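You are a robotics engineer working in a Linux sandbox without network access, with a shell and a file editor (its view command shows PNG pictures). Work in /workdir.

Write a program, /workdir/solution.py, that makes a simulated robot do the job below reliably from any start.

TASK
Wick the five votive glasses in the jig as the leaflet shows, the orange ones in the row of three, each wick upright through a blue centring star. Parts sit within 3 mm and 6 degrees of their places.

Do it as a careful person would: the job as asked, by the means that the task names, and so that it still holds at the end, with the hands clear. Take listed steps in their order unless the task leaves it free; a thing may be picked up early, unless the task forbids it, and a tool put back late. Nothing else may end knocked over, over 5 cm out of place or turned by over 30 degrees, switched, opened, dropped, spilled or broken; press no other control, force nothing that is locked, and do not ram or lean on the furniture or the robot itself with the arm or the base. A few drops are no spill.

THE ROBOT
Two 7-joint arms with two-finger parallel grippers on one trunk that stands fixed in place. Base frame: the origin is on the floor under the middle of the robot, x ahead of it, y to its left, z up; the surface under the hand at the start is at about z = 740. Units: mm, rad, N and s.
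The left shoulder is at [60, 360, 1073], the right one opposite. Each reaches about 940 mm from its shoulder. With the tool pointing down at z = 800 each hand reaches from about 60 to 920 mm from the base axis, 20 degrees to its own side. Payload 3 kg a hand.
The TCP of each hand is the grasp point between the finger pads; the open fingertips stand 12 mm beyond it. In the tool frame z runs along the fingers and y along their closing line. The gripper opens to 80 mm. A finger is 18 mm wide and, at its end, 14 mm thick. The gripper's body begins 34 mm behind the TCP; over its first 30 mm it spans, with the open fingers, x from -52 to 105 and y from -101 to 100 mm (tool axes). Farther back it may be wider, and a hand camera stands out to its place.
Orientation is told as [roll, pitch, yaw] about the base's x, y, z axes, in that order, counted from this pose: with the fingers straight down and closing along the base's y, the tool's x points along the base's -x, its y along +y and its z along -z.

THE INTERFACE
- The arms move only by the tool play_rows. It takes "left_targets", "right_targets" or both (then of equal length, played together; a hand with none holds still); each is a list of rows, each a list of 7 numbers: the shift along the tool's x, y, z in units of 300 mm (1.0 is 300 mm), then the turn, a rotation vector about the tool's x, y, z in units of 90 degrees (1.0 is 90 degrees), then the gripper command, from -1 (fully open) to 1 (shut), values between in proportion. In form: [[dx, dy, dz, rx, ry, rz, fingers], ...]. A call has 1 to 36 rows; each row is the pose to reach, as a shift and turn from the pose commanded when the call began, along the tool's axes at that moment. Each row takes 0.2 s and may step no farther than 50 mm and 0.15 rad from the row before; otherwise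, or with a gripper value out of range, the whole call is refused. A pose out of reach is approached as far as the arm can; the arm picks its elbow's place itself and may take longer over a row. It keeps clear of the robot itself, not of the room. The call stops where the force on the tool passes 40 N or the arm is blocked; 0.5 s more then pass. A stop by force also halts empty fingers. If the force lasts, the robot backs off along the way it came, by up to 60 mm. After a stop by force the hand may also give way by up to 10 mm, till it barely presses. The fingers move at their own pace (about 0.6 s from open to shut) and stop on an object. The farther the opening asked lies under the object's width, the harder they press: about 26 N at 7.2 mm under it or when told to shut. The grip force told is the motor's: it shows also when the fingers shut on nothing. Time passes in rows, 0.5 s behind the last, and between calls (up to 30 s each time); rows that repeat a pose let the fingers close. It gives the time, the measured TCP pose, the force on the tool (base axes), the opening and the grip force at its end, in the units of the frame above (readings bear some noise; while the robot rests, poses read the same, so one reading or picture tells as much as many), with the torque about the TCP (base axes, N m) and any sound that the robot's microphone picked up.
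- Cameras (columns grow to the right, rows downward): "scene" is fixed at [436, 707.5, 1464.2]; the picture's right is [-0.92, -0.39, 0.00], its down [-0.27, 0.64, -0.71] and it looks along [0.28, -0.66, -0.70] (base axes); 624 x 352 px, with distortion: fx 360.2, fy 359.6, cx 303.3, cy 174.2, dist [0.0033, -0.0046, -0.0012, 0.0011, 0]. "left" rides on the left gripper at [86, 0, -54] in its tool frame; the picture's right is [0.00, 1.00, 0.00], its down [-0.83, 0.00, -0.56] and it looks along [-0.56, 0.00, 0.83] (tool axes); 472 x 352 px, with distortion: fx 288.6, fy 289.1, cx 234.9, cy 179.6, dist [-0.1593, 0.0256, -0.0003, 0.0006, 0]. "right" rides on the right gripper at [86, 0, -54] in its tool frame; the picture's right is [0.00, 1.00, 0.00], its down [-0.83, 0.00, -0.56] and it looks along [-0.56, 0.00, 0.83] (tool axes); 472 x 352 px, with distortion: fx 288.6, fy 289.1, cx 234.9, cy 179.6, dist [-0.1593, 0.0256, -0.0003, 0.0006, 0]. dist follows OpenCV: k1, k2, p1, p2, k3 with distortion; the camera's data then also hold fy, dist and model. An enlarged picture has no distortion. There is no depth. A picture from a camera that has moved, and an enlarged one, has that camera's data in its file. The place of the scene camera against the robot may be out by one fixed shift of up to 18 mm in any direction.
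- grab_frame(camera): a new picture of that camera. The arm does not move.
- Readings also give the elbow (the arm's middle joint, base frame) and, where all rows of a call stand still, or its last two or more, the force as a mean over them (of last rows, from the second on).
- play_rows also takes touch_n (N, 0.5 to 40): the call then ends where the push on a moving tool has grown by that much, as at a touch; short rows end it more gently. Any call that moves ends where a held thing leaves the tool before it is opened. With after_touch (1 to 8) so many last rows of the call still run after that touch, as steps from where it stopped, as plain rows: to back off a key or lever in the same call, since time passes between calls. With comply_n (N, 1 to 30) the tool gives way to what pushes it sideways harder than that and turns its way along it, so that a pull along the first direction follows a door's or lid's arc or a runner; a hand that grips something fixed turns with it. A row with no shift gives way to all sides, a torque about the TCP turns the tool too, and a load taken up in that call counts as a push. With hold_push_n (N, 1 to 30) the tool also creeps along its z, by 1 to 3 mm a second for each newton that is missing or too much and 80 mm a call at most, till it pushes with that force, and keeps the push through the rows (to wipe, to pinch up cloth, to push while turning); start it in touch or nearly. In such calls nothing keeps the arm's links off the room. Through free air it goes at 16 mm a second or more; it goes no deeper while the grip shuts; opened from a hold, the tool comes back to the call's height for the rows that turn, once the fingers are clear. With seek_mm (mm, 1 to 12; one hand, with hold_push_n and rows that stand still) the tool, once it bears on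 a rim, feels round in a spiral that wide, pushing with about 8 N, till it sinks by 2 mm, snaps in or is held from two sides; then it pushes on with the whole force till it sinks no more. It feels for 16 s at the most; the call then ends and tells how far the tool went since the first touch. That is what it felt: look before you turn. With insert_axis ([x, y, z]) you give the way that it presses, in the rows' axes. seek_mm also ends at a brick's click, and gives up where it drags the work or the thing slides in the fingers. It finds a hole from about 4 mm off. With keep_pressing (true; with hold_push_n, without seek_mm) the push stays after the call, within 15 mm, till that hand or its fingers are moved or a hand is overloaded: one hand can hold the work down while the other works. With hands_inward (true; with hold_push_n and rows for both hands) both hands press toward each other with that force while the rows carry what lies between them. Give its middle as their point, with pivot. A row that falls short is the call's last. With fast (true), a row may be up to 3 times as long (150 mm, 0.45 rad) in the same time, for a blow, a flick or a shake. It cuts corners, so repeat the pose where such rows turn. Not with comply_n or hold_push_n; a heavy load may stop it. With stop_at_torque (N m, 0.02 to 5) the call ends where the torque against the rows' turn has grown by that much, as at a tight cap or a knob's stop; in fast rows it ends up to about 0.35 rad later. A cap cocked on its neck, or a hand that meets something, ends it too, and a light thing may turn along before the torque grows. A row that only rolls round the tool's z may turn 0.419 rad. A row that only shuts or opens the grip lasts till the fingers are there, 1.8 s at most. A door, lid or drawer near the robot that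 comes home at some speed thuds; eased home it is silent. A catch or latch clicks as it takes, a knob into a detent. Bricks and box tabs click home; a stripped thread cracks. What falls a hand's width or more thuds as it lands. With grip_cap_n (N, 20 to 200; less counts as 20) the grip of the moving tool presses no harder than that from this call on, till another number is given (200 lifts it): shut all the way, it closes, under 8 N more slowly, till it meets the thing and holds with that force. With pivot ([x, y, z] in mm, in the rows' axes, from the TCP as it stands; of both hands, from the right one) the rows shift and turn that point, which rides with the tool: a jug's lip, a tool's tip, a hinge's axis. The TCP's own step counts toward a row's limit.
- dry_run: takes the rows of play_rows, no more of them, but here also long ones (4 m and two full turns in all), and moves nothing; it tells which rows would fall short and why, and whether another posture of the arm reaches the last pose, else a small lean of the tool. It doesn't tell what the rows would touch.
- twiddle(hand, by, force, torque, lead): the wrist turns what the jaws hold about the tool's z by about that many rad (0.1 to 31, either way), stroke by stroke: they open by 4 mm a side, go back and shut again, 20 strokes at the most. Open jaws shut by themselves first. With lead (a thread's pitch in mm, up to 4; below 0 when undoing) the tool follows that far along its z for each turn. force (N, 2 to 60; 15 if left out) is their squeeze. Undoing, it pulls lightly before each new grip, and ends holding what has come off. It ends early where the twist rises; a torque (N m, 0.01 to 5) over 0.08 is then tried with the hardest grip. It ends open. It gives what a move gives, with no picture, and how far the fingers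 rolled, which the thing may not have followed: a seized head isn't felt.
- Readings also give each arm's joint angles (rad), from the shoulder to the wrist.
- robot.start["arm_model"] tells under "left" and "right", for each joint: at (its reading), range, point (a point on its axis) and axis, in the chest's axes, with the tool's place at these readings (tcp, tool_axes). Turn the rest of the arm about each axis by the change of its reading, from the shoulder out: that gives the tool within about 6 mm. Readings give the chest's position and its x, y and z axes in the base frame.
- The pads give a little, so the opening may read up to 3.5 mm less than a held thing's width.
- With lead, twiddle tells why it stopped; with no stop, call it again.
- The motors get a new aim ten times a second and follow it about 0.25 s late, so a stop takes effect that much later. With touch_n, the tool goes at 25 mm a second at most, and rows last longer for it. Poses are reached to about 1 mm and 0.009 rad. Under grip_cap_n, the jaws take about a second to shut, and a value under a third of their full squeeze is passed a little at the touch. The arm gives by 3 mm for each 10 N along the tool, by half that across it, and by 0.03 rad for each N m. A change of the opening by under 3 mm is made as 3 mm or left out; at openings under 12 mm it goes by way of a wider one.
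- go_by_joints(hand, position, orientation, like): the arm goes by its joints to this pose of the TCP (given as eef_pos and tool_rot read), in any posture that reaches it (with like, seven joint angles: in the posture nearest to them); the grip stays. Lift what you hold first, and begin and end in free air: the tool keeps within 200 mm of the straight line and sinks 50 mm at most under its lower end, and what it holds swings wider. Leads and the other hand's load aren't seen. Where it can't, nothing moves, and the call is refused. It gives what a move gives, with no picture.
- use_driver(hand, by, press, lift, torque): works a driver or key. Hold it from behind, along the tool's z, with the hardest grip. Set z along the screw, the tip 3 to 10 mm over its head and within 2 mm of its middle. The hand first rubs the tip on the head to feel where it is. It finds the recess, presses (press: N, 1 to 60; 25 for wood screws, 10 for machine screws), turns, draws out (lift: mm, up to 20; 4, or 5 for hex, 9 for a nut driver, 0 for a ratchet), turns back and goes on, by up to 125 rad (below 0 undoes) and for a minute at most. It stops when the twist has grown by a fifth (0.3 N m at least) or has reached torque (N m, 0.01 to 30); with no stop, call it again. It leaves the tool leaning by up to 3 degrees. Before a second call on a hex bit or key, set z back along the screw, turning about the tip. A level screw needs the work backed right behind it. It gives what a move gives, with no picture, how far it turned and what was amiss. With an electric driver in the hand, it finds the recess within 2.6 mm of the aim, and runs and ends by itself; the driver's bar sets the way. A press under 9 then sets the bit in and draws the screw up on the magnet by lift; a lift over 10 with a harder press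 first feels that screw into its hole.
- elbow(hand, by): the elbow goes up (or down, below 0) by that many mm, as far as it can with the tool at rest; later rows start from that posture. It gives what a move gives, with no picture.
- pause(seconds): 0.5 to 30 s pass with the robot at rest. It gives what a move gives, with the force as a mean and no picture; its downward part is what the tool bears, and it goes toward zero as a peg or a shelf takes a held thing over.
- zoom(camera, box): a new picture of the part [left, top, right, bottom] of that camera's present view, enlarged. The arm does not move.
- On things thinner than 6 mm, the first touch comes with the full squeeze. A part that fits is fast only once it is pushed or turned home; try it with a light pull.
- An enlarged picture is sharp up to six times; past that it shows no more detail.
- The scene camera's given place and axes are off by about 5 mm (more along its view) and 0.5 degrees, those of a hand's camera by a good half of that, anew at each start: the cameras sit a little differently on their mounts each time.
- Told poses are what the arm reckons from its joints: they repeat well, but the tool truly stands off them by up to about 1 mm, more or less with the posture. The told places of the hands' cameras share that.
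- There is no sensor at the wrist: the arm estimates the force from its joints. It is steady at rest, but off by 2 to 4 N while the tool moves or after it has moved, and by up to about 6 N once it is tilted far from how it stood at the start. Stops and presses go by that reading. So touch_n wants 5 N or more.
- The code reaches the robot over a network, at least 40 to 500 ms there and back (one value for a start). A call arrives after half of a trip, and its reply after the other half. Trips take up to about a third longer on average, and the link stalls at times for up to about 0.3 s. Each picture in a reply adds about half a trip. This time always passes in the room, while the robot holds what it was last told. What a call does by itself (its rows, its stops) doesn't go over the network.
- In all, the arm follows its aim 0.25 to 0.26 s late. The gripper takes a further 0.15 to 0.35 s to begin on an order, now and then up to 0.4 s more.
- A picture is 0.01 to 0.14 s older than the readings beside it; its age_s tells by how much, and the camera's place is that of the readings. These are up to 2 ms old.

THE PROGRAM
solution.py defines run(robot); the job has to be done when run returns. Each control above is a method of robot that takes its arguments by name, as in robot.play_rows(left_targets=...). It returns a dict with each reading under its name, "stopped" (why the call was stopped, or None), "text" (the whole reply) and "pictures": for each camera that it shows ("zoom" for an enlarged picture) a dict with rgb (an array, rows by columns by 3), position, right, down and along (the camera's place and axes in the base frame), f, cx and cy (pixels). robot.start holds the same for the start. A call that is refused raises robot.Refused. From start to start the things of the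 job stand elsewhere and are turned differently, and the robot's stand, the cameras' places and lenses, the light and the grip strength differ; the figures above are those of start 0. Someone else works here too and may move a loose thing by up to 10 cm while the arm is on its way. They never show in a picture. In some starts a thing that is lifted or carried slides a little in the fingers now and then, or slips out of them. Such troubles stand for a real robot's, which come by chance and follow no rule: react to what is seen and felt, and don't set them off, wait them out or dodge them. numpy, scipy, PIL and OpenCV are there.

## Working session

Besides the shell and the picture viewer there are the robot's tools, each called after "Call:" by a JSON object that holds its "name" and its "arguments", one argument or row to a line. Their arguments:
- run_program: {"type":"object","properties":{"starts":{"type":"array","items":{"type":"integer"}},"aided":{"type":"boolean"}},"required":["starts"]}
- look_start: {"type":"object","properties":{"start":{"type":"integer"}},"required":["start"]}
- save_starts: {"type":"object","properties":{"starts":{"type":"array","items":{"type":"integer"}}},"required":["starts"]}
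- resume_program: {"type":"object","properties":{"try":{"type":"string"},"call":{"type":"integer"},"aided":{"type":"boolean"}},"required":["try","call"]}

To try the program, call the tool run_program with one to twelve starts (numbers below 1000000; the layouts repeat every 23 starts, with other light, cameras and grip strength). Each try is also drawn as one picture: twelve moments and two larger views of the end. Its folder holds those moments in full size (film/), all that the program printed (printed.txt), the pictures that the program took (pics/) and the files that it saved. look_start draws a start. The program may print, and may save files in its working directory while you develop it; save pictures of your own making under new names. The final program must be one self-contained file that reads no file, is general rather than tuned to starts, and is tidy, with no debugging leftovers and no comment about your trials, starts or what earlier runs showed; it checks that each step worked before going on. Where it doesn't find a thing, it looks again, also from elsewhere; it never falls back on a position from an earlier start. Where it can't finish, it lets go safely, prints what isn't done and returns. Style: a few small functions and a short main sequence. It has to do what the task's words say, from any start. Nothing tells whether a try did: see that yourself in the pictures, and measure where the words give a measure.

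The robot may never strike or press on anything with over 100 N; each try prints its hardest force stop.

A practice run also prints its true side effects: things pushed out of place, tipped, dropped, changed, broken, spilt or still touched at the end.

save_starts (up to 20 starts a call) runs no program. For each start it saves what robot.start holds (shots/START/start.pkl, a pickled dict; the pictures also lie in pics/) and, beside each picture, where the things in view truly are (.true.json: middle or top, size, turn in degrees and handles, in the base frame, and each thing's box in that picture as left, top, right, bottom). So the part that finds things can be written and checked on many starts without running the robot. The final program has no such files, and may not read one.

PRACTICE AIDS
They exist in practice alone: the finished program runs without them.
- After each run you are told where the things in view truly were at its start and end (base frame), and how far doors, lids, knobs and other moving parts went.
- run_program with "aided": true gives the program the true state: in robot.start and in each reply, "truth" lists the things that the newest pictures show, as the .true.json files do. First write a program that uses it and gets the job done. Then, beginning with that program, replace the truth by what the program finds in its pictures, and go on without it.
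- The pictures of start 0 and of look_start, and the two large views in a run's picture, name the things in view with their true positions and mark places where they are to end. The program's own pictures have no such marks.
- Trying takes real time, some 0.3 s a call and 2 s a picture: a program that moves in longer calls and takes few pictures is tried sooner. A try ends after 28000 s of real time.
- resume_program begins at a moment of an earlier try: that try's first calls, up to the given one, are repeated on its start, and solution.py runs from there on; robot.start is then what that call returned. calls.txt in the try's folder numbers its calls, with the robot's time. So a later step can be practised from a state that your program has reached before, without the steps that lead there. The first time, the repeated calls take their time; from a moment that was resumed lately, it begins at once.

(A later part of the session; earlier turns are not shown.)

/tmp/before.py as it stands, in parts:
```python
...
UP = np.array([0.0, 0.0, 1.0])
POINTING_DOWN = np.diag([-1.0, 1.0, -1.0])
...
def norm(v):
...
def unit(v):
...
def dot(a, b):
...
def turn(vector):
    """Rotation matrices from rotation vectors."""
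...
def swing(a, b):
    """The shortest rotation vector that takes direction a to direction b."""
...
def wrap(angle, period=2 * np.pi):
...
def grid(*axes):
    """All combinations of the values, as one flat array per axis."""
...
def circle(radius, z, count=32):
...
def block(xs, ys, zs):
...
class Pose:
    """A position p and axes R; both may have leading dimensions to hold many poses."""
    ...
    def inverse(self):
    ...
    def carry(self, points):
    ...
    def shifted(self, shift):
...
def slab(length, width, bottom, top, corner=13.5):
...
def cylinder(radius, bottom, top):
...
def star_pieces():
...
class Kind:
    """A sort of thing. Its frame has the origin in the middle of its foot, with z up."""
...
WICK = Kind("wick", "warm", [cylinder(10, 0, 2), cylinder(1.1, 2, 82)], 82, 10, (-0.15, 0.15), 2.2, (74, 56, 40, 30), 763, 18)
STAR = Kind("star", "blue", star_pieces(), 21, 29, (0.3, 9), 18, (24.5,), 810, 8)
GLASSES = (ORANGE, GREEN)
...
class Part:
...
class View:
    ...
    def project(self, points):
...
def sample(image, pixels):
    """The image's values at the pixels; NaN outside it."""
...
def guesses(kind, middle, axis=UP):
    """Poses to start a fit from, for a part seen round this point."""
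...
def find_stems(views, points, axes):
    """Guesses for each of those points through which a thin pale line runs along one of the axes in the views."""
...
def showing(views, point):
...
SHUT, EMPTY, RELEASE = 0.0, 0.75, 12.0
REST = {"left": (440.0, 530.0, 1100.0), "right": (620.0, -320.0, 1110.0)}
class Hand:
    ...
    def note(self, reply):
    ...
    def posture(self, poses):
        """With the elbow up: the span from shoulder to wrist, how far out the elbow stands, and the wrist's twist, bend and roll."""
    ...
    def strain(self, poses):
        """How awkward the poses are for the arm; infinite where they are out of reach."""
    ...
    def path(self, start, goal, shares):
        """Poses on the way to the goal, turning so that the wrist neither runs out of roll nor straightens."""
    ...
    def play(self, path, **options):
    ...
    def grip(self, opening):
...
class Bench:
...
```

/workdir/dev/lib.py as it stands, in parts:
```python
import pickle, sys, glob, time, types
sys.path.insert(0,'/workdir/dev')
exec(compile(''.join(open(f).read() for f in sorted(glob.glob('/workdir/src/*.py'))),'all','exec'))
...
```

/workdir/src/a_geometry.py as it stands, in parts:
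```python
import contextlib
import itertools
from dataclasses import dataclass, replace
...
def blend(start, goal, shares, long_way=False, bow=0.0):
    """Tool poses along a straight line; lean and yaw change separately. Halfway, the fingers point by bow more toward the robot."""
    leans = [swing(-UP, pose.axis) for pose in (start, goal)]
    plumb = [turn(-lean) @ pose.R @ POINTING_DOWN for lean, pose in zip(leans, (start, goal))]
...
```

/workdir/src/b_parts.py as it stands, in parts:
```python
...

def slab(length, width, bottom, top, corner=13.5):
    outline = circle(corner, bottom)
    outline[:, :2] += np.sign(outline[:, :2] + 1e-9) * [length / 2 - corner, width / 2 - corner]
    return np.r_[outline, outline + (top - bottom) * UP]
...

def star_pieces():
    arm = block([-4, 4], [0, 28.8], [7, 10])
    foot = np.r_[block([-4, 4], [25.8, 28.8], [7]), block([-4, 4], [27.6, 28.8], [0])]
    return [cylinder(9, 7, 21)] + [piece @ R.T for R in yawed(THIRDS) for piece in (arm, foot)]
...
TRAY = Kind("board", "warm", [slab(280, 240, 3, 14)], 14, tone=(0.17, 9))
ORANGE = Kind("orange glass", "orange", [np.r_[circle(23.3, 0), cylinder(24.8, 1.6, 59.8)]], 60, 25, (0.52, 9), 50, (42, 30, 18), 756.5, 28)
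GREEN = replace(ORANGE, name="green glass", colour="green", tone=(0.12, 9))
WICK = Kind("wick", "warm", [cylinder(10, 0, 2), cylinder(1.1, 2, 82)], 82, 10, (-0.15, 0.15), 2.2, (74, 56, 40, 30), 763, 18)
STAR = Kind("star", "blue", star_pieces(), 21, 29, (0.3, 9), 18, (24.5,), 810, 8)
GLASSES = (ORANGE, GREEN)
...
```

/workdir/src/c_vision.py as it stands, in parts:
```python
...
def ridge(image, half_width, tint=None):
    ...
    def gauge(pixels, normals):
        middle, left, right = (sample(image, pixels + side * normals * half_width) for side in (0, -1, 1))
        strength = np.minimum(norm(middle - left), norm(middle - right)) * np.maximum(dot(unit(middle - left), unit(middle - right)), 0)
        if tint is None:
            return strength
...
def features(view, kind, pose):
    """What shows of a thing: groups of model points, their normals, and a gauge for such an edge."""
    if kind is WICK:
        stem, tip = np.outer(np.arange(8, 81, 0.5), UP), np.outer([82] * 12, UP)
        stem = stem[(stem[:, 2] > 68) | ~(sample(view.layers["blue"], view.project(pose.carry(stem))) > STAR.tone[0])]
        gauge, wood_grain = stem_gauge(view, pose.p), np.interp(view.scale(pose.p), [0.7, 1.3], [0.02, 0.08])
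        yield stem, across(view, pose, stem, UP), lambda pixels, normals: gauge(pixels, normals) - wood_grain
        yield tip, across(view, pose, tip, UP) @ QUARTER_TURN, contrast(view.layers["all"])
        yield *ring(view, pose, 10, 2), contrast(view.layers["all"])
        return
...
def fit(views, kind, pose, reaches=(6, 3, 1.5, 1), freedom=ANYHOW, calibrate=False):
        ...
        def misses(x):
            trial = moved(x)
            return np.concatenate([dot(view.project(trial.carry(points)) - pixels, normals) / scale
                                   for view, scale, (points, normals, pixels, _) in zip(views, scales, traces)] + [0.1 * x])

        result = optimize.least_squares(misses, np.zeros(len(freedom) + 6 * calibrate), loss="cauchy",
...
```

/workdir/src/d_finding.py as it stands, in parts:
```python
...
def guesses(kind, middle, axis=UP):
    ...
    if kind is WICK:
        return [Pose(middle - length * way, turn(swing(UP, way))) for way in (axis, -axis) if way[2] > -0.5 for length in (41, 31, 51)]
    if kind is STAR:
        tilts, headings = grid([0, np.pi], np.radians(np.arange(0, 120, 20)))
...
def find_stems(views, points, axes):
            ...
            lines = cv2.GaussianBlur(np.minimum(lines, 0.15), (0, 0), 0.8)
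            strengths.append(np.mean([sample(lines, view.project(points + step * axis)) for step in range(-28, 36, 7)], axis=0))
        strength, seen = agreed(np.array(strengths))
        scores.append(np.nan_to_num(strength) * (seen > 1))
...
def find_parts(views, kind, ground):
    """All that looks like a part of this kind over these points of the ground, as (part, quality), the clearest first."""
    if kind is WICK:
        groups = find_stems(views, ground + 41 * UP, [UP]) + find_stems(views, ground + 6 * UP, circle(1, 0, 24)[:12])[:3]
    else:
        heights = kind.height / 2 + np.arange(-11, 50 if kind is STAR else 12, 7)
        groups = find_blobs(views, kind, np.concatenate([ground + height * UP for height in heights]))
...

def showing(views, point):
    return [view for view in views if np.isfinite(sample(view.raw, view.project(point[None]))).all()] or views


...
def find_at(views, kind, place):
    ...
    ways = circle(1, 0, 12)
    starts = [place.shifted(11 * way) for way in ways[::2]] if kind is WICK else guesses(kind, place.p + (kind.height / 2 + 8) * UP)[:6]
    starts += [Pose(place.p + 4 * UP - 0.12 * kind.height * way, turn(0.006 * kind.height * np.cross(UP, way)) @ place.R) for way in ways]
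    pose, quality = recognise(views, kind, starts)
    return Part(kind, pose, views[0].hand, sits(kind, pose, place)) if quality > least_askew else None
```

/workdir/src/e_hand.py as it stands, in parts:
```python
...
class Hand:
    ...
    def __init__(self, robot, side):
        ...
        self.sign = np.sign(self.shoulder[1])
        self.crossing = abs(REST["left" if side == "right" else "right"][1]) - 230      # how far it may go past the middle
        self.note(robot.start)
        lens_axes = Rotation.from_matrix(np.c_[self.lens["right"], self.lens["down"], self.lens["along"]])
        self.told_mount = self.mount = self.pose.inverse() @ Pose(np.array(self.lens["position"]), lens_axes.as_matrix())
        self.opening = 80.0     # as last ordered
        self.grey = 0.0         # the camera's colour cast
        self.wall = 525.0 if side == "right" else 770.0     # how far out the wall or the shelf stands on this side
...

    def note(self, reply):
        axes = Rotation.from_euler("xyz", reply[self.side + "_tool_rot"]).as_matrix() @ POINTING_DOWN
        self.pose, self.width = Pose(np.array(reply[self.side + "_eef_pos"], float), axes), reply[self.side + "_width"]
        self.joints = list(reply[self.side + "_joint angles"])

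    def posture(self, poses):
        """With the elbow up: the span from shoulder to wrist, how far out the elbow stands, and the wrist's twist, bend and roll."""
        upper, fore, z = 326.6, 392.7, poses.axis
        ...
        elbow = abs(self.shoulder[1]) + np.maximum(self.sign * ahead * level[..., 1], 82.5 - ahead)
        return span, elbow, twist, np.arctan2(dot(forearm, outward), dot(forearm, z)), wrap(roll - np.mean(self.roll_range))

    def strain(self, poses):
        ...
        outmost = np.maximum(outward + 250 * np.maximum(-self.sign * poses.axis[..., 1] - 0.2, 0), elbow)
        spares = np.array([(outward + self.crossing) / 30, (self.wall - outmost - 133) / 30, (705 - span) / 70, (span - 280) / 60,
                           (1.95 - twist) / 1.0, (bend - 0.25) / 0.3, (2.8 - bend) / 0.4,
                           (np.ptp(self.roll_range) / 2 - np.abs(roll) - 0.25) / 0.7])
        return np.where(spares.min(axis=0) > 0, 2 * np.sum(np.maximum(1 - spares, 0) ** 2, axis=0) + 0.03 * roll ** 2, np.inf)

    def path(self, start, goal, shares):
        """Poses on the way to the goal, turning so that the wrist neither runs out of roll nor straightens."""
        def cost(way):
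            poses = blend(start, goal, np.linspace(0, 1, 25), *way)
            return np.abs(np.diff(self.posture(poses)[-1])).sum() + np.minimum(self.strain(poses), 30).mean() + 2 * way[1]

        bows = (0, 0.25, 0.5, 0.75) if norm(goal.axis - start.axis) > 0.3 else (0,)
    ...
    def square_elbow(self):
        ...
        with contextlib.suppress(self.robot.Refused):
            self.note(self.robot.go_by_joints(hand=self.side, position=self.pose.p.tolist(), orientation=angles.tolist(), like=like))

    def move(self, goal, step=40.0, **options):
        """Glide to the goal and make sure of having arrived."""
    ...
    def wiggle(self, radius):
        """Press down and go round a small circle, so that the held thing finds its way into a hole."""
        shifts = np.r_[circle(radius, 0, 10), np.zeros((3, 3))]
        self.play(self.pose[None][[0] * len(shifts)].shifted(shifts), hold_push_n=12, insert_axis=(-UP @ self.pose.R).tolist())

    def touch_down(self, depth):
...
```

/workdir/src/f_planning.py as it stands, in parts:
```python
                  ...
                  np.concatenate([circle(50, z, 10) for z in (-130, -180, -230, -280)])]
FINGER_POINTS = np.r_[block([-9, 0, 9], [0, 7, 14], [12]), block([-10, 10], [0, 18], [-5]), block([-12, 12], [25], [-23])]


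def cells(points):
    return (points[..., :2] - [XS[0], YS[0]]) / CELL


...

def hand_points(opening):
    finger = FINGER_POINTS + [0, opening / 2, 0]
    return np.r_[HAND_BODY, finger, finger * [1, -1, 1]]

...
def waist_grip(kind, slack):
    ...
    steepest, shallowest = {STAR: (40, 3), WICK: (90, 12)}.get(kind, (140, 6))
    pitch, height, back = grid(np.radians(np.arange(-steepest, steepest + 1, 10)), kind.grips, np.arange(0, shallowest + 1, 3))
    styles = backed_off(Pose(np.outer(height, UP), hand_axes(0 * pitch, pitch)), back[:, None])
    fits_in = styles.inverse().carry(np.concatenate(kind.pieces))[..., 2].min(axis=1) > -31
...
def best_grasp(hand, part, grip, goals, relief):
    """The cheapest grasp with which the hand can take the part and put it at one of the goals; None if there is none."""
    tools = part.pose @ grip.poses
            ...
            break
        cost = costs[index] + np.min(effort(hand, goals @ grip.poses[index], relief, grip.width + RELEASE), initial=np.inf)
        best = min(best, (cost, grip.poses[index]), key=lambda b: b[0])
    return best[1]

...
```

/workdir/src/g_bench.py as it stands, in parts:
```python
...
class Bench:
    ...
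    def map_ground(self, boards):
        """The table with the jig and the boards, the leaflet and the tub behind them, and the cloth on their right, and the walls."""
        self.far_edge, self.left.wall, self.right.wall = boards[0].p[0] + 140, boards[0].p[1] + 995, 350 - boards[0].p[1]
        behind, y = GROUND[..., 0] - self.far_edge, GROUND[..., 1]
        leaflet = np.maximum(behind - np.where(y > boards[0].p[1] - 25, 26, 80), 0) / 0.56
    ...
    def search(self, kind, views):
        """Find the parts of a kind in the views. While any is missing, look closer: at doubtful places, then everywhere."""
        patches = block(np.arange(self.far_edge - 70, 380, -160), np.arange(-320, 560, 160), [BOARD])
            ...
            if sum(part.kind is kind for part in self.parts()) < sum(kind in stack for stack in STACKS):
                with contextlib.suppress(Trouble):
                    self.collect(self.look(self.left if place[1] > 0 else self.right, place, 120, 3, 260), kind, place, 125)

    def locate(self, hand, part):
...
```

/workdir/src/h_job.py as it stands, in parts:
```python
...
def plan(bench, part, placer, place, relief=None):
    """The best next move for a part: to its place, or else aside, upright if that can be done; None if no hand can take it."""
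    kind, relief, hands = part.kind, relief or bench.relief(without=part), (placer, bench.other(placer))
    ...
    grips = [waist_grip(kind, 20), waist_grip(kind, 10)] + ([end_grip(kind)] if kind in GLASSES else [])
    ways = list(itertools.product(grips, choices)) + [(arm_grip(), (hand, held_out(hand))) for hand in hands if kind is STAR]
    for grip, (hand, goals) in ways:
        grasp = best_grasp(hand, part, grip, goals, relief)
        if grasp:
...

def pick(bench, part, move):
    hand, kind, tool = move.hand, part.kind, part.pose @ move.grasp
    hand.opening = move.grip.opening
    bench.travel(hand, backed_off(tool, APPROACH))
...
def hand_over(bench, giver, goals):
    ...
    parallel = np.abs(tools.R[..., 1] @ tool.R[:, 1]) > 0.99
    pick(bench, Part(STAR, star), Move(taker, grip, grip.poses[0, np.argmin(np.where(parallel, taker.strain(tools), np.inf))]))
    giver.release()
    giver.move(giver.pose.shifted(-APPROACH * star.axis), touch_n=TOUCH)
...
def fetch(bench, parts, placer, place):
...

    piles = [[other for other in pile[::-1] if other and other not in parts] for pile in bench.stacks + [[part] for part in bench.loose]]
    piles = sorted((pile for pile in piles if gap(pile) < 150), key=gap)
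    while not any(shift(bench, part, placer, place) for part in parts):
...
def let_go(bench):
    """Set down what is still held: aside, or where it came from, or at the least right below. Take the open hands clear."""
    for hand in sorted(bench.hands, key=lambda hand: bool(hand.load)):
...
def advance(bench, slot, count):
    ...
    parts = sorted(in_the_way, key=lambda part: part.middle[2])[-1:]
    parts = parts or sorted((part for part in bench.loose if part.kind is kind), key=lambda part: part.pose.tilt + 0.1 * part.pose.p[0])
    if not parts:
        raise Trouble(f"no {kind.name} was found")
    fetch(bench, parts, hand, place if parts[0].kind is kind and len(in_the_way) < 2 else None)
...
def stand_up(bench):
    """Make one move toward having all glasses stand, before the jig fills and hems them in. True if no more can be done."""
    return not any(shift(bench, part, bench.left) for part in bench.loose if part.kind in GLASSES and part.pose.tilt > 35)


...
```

```bash
cd /workdir && cat > /tmp/tidy.py <<'EOF'
import sys; sys.path.insert(0,'/workdir/dev')
from ed import *
A,B,C,D,E,F,G,H=['src/'+n+'.py' for n in 'a_geometry b_parts c_vision d_finding e_hand f_planning g_bench h_job'.split()]
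sub(A,'import contextlib\n','''"""Wick five votive glasses in a jig: the glasses go into the pockets, then a wick into each, then a star over each wick.

The hand cameras find everything by fitting models of the parts to their pictures. Each pocket is inspected before
and after every move, and whatever is missing or askew there decides the next move. Units are mm, rad and N.
The job itself is at the end of the file.
"""
import contextlib
''')
sub(A,'''Wick five votive glasses in a jig: the glasses go into the pockets, then a wick into each, then a star over each wick.''','Wick five votive glasses in a jig: first the glasses, then a wick into each, then a star over each wick.')
sub(A,'''    """Tool poses along a straight line; lean and yaw change separately. Halfway, the fingers point by bow more toward the robot."""''',
'''    """Tool poses along a straight line; lean and yaw change separately.
    Halfway, the fingers point by bow more toward the robot."""''')
sub(B,'''ORANGE = Kind("orange glass", "orange", [np.r_[circle(23.3, 0), cylinder(24.8, 1.6, 59.8)]], 60, 25, (0.52, 9), 50, (42, 30, 18), 756.5, 28)''',
'''ORANGE = Kind("orange glass", "orange", [np.r_[circle(23.3, 0), cylinder(24.8, 1.6, 59.8)]], 60,
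              radius=25, tone=(0.52, 9), width=50, grips=(42, 30, 18), seat=756.5, sag=28)''')
sub(B,'''WICK = Kind("wick", "warm", [cylinder(10, 0, 2), cylinder(1.1, 2, 82)], 82, 10, (-0.15, 0.15), 2.2, (74, 56, 40, 30), 763, 18)''',
'''WICK = Kind("wick", "warm", [cylinder(10, 0, 2), cylinder(1.1, 2, 82)], 82,
            radius=10, width=2.2, grips=(74, 56, 40, 30), seat=763, sag=18)''')
sub(B,'''STAR = Kind("star", "blue", star_pieces(), 21, 29, (0.3, 9), 18, (24.5,), 810, 8)''','''STAR = Kind("star", "blue", star_pieces(), 21, radius=29, tone=(0.3, 9), width=18, grips=(24.5,), seat=810, sag=8)''')
sub(B,'''def slab(length, width, bottom, top, corner=13.5):
''','''def slab(length, width, bottom, top, corner=13.5):
    """The outline points of a plate with rounded corners."""
''')
sub(B,'''def star_pieces():
''','''def star_pieces():
    """The hub of a star, its three arms, and the foot under each arm."""
''')
sub(C,'''        strength = np.minimum(norm(middle - left), norm(middle - right)) * np.maximum(dot(unit(middle - left), unit(middle - right)), 0)
''','''        alike = np.maximum(dot(unit(middle - left), unit(middle - right)), 0)
        strength = np.minimum(norm(middle - left), norm(middle - right)) * alike
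''')
sub(C,'''            return np.concatenate([dot(view.project(trial.carry(points)) - pixels, normals) / scale
                                   for view, scale, (points, normals, pixels, _) in zip(views, scales, traces)] + [0.1 * x])
''','''            offsets = [dot(view.project(trial.carry(points)) - pixels, normals) / scale
                       for view, scale, (points, normals, pixels, _) in zip(views, scales, traces)]
            return np.concatenate(offsets + [0.1 * x])
''')
sub(D,'''        return [Pose(middle - length * way, turn(swing(UP, way))) for way in (axis, -axis) if way[2] > -0.5 for length in (41, 31, 51)]
''','''        ways = [way for way in (axis, -axis) if way[2] > -0.5]
        return [Pose(middle - length * way, turn(swing(UP, way))) for way in ways for length in (41, 31, 51)]
''')
sub(D,'''            strengths.append(np.mean([sample(lines, view.project(points + step * axis)) for step in range(-28, 36, 7)], axis=0))
''','''            along = [sample(lines, view.project(points + step * axis)) for step in range(-28, 36, 7)]
            strengths.append(np.mean(along, axis=0))
''')
sub(D,'''All that looks like a part of this kind over these points of the ground, as (part, quality), the clearest first.''','''All that looks like such a part over these points of the ground, as (part, quality), the clearest first.''')
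sub(D,'''        groups = find_stems(views, ground + 41 * UP, [UP]) + find_stems(views, ground + 6 * UP, circle(1, 0, 24)[:12])[:3]
''','''        groups = find_stems(views, ground + 41 * UP, [UP])
        groups += find_stems(views, ground + 6 * UP, circle(1, 0, 24)[:12])[:3]
''')
sub(D,'''    starts = [place.shifted(11 * way) for way in ways[::2]] if kind is WICK else guesses(kind, place.p + (kind.height / 2 + 8) * UP)[:6]
    starts += [Pose(place.p + 4 * UP - 0.12 * kind.height * way, turn(0.006 * kind.height * np.cross(UP, way)) @ place.R) for way in ways]
''','''    if kind is WICK:
        starts = [place.shifted(11 * way) for way in ways[::2]]
    else:
        starts = guesses(kind, place.p + (kind.height / 2 + 8) * UP)[:6]
    starts += [Pose(place.p + 4 * UP - 0.12 * way, turn(0.006 * np.cross(UP, way)) @ place.R)
               for way in kind.height * ways]
''')
sub(D,'''def showing(views, point):
''','''def showing(views, point):
    """The views that show the point; all of them if none does."""
''')
sub(E,'''        self.crossing = abs(REST["left" if side == "right" else "right"][1]) - 230      # how far it may go past the middle
        self.note(robot.start)
        lens_axes = Rotation.from_matrix(np.c_[self.lens["right"], self.lens["down"], self.lens["along"]])
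        self.told_mount = self.mount = self.pose.inverse() @ Pose(np.array(self.lens["position"]), lens_axes.as_matrix())
''','''        self.note(robot.start)
        lens_axes = Rotation.from_matrix(np.c_[self.lens["right"], self.lens["down"], self.lens["along"]]).as_matrix()
        self.told_mount = self.mount = self.pose.inverse() @ Pose(np.array(self.lens["position"]), lens_axes)
        self.crossing = 90.0 if side == "left" else 300.0   # how far past the middle it stays clear of the resting hand
''')
sub(E,'''    def note(self, reply):
        axes = Rotation.from_euler("xyz", reply[self.side + "_tool_rot"]).as_matrix() @ POINTING_DOWN
        self.pose, self.width = Pose(np.array(reply[self.side + "_eef_pos"], float), axes), reply[self.side + "_width"]
        self.joints = list(reply[self.side + "_joint angles"])
''','''    def note(self, reply):
        """Keep this arm's readings from a reply."""
        axes = Rotation.from_euler("xyz", reply[self.side + "_tool_rot"]).as_matrix() @ POINTING_DOWN
        self.pose = Pose(np.array(reply[self.side + "_eef_pos"], float), axes)
        self.width, self.joints = reply[self.side + "_width"], list(reply[self.side + "_joint angles"])
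''')
sub(E,'''With the elbow up: the span from shoulder to wrist, how far out the elbow stands, and the wrist's twist, bend and roll.''','''The span from shoulder to wrist, how far out the raised elbow stands, and the wrist's twist, bend and roll.''')
sub(E,'''        return span, elbow, twist, np.arctan2(dot(forearm, outward), dot(forearm, z)), wrap(roll - np.mean(self.roll_range))
''','''        bend = np.arctan2(dot(forearm, outward), dot(forearm, z))
        return span, elbow, twist, bend, wrap(roll - np.mean(self.roll_range))
''')
between(E,'        spares = np.array([(outward','    def path(','''        spares = np.array([(outward + self.crossing) / 30, (self.wall - outmost - 133) / 30,
                           (705 - span) / 70, (span - 280) / 60, 1.95 - twist, (bend - 0.25) / 0.3, (2.8 - bend) / 0.4,
                           (np.ptp(self.roll_range) / 2 - np.abs(roll) - 0.25) / 0.7])
        cost = 2 * np.sum(np.maximum(1 - spares, 0) ** 2, axis=0) + 0.03 * roll ** 2
        return np.where(spares.min(axis=0) > 0, cost, np.inf)

''')
sub(E,'''            return np.abs(np.diff(self.posture(poses)[-1])).sum() + np.minimum(self.strain(poses), 30).mean() + 2 * way[1]
''','''            rolled = np.abs(np.diff(self.posture(poses)[-1])).sum()
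            return rolled + np.minimum(self.strain(poses), 30).mean() + 2 * way[1]
''')
sub(E,'''            self.note(self.robot.go_by_joints(hand=self.side, position=self.pose.p.tolist(), orientation=angles.tolist(), like=like))
''','''            self.note(self.robot.go_by_joints(hand=self.side, position=self.pose.p.tolist(),
                                              orientation=angles.tolist(), like=like))
''')
sub(E,'''        shifts = np.r_[circle(radius, 0, 10), np.zeros((3, 3))]
        self.play(self.pose[None][[0] * len(shifts)].shifted(shifts), hold_push_n=12, insert_axis=(-UP @ self.pose.R).tolist())
''','''        path = self.pose[None][[0] * 13].shifted(np.r_[circle(radius, 0, 10), np.zeros((3, 3))])
        self.play(path, hold_push_n=12, insert_axis=(-UP @ self.pose.R).tolist())
''')
sub(F,'''FINGER_POINTS = np.r_[block([-9, 0, 9], [0, 7, 14], [12]), block([-10, 10], [0, 18], [-5]), block([-12, 12], [25], [-23])]''','''FINGER_POINTS = np.r_[block([-9, 0, 9], [0, 7, 14], [12]), block([-10, 10], [0, 18], [-5]),
                      block([-12, 12], [25], [-23])]''')
sub(F,'''    pitch, height, back = grid(np.radians(np.arange(-steepest, steepest + 1, 10)), kind.grips, np.arange(0, shallowest + 1, 3))
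''','''    pitches, backs = np.radians(np.arange(-steepest, steepest + 1, 10)), np.arange(0, shallowest + 1, 3)
    pitch, height, back = grid(pitches, kind.grips, backs)
''')
sub(F,'''The cheapest grasp with which the hand can take the part and put it at one of the goals; None if there is none.''','''The cheapest grasp with which the hand can take the part and put it at one of the goals, or None.''')
sub(F,'''        cost = costs[index] + np.min(effort(hand, goals @ grip.poses[index], relief, grip.width + RELEASE), initial=np.inf)
        best = min(best, (cost, grip.poses[index]), key=lambda b: b[0])
''','''        grasp = grip.poses[index]
        cost = costs[index] + np.min(effort(hand, goals @ grasp, relief, grip.width + RELEASE), initial=np.inf)
        best = min(best, (cost, grasp), key=lambda b: b[0])
''')
sub(G,'''        """The table with the jig and the boards, the leaflet and the tub behind them, and the cloth on their right, and the walls."""
        self.far_edge, self.left.wall, self.right.wall = boards[0].p[0] + 140, boards[0].p[1] + 995, 350 - boards[0].p[1]
''','''        """Lay out the jig, the boards, the leaflet and tub behind them, the cloth on their right, and the walls."""
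        self.far_edge = boards[0].p[0] + 140
        self.left.wall, self.right.wall = boards[0].p[1] + 995, 350 - boards[0].p[1]
''')
sub(G,'''Find the parts of a kind in the views. While any is missing, look closer: at doubtful places, then everywhere.''','''Find the parts of a kind. While any is missing, look closer: at doubtful places, then everywhere.''')
sub(G,'''                with contextlib.suppress(Trouble):
                    self.collect(self.look(self.left if place[1] > 0 else self.right, place, 120, 3, 260), kind, place, 125)
''','''                hand = self.left if place[1] > 0 else self.right
                with contextlib.suppress(Trouble):
                    self.collect(self.look(hand, place, 120, 3, 260), kind, place, 125)
''')
sub(H,'''The best next move for a part: to its place, or else aside, upright if that can be done; None if no hand can take it.''','''The best next move for a part: to its place, or else aside, upright if possible. None if no hand can take it.''')
sub(H,'''    ways = list(itertools.product(grips, choices)) + [(arm_grip(), (hand, held_out(hand))) for hand in hands if kind is STAR]
''','''    ways = list(itertools.product(grips, choices))
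    ways += [(arm_grip(), (hand, held_out(hand))) for hand in hands if kind is STAR]
''')
sub(H,'''    pick(bench, Part(STAR, star), Move(taker, grip, grip.poses[0, np.argmin(np.where(parallel, taker.strain(tools), np.inf))]))
''','''    grasp = grip.poses[0, np.argmin(np.where(parallel, taker.strain(tools), np.inf))]
    pick(bench, Part(STAR, star), Move(taker, grip, grasp))
''')
sub(H,'''    piles = [[other for other in pile[::-1] if other and other not in parts] for pile in bench.stacks + [[part] for part in bench.loose]]
''','''    piles = bench.stacks + [[part] for part in bench.loose]
    piles = [[other for other in pile[::-1] if other and other not in parts] for pile in piles]
''')
sub(H,'''Set down what is still held: aside, or where it came from, or at the least right below. Take the open hands clear.''','''Set down what is still held: aside, or where it came from, or else right below. Take the open hands clear.''')
sub(H,'''    parts = parts or sorted((part for part in bench.loose if part.kind is kind), key=lambda part: part.pose.tilt + 0.1 * part.pose.p[0])
''','''    parts = parts or sorted((part for part in bench.loose if part.kind is kind),
                            key=lambda part: part.pose.tilt + 0.1 * part.pose.p[0])
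''')
sub(H,'''Make one move toward having all glasses stand, before the jig fills and hems them in. True if no more can be done.''','''Make one move toward having all glasses stand, before the jig fills and hems them in. True if none is left.''')
sub(H,'''    return not any(shift(bench, part, bench.left) for part in bench.loose if part.kind in GLASSES and part.pose.tilt > 35)
''','''    toppled = [part for part in bench.loose if part.kind in GLASSES and part.pose.tilt > 35]
    return not any(shift(bench, part, bench.left) for part in toppled)
''')
sub(H,'''def pick(bench, part, move):
''','''def pick(bench, part, move):
    """Check that the part is still there, close the fingers on it, and check that they hold it."""
''')
sub(F,'''def hand_points(opening):
''','''def hand_points(opening):
    """Points on the outside of the gripper and its camera, in the tool's frame."""
''')
sub(F,'''def cells(points):
''','''def cells(points):
    """Where points lie in a height map."""
''')
EOF
python3 /tmp/tidy.py && dev/mk.sh final && awk 'length>120 {print FILENAME":"FNR": "length}' src/*.py; grep -n "WICK.tone\|kind.tone\|kind.colour" src/*.py
```

```text
1229 solution.py
src/e_hand.py:38: 121
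src/c_vision.py:130:    yield points[shown], normals[shown], falling(view.layers[kind.colour])
src/d_finding.py:12:    layer = view.layers[kind.colour]
src/d_finding.py:13:    return ((layer > kind.tone[0]) & (layer < kind.tone[1])) + 0 * layer
```

```bash
cd /workdir && sed -i "s/The span from shoulder to wrist, how far out the raised elbow stands, and the wrist's twist, bend and roll./The span from shoulder to wrist, how far out the elbow stands, and the wrist's twist, bend and roll./" src/e_hand.py && dev/mk.sh && cd dev && python3 t30.py | head -3; cat sm
```

```text
1332 solution.py
[ 653. -126.  760.] 15 ('right', 22.2, array([-11.,   0.,  44.]), 70, 26) 0.1s
[436. 266. 746.] 329 ('right', 22.2, array([-12.,   0.,  58.]), 80, 16) 0.1s
[642. 205. 775.] 196 ('right', 22.2, array([-8., -2., 43.]), 70, 30) 0.1s
#!/bin/sh
# summary of a run
grep -h 'TROUBLE in \(pick\|put\)\|PRINT\|CRASH\|END\|STOP\|text:\|PICK\|SEARCH\|Error' /workdir/runs/$1/log.txt | sed -e 's/ q \[[^]]*\]//' -e 's/  */ /g' -e 's/\[ /[/g' -e 's/\. / /g' -e 's/\.\]/]/g' -e 's/ax\[[^]]*\] //g' | cut -c1-${2:-200}
```

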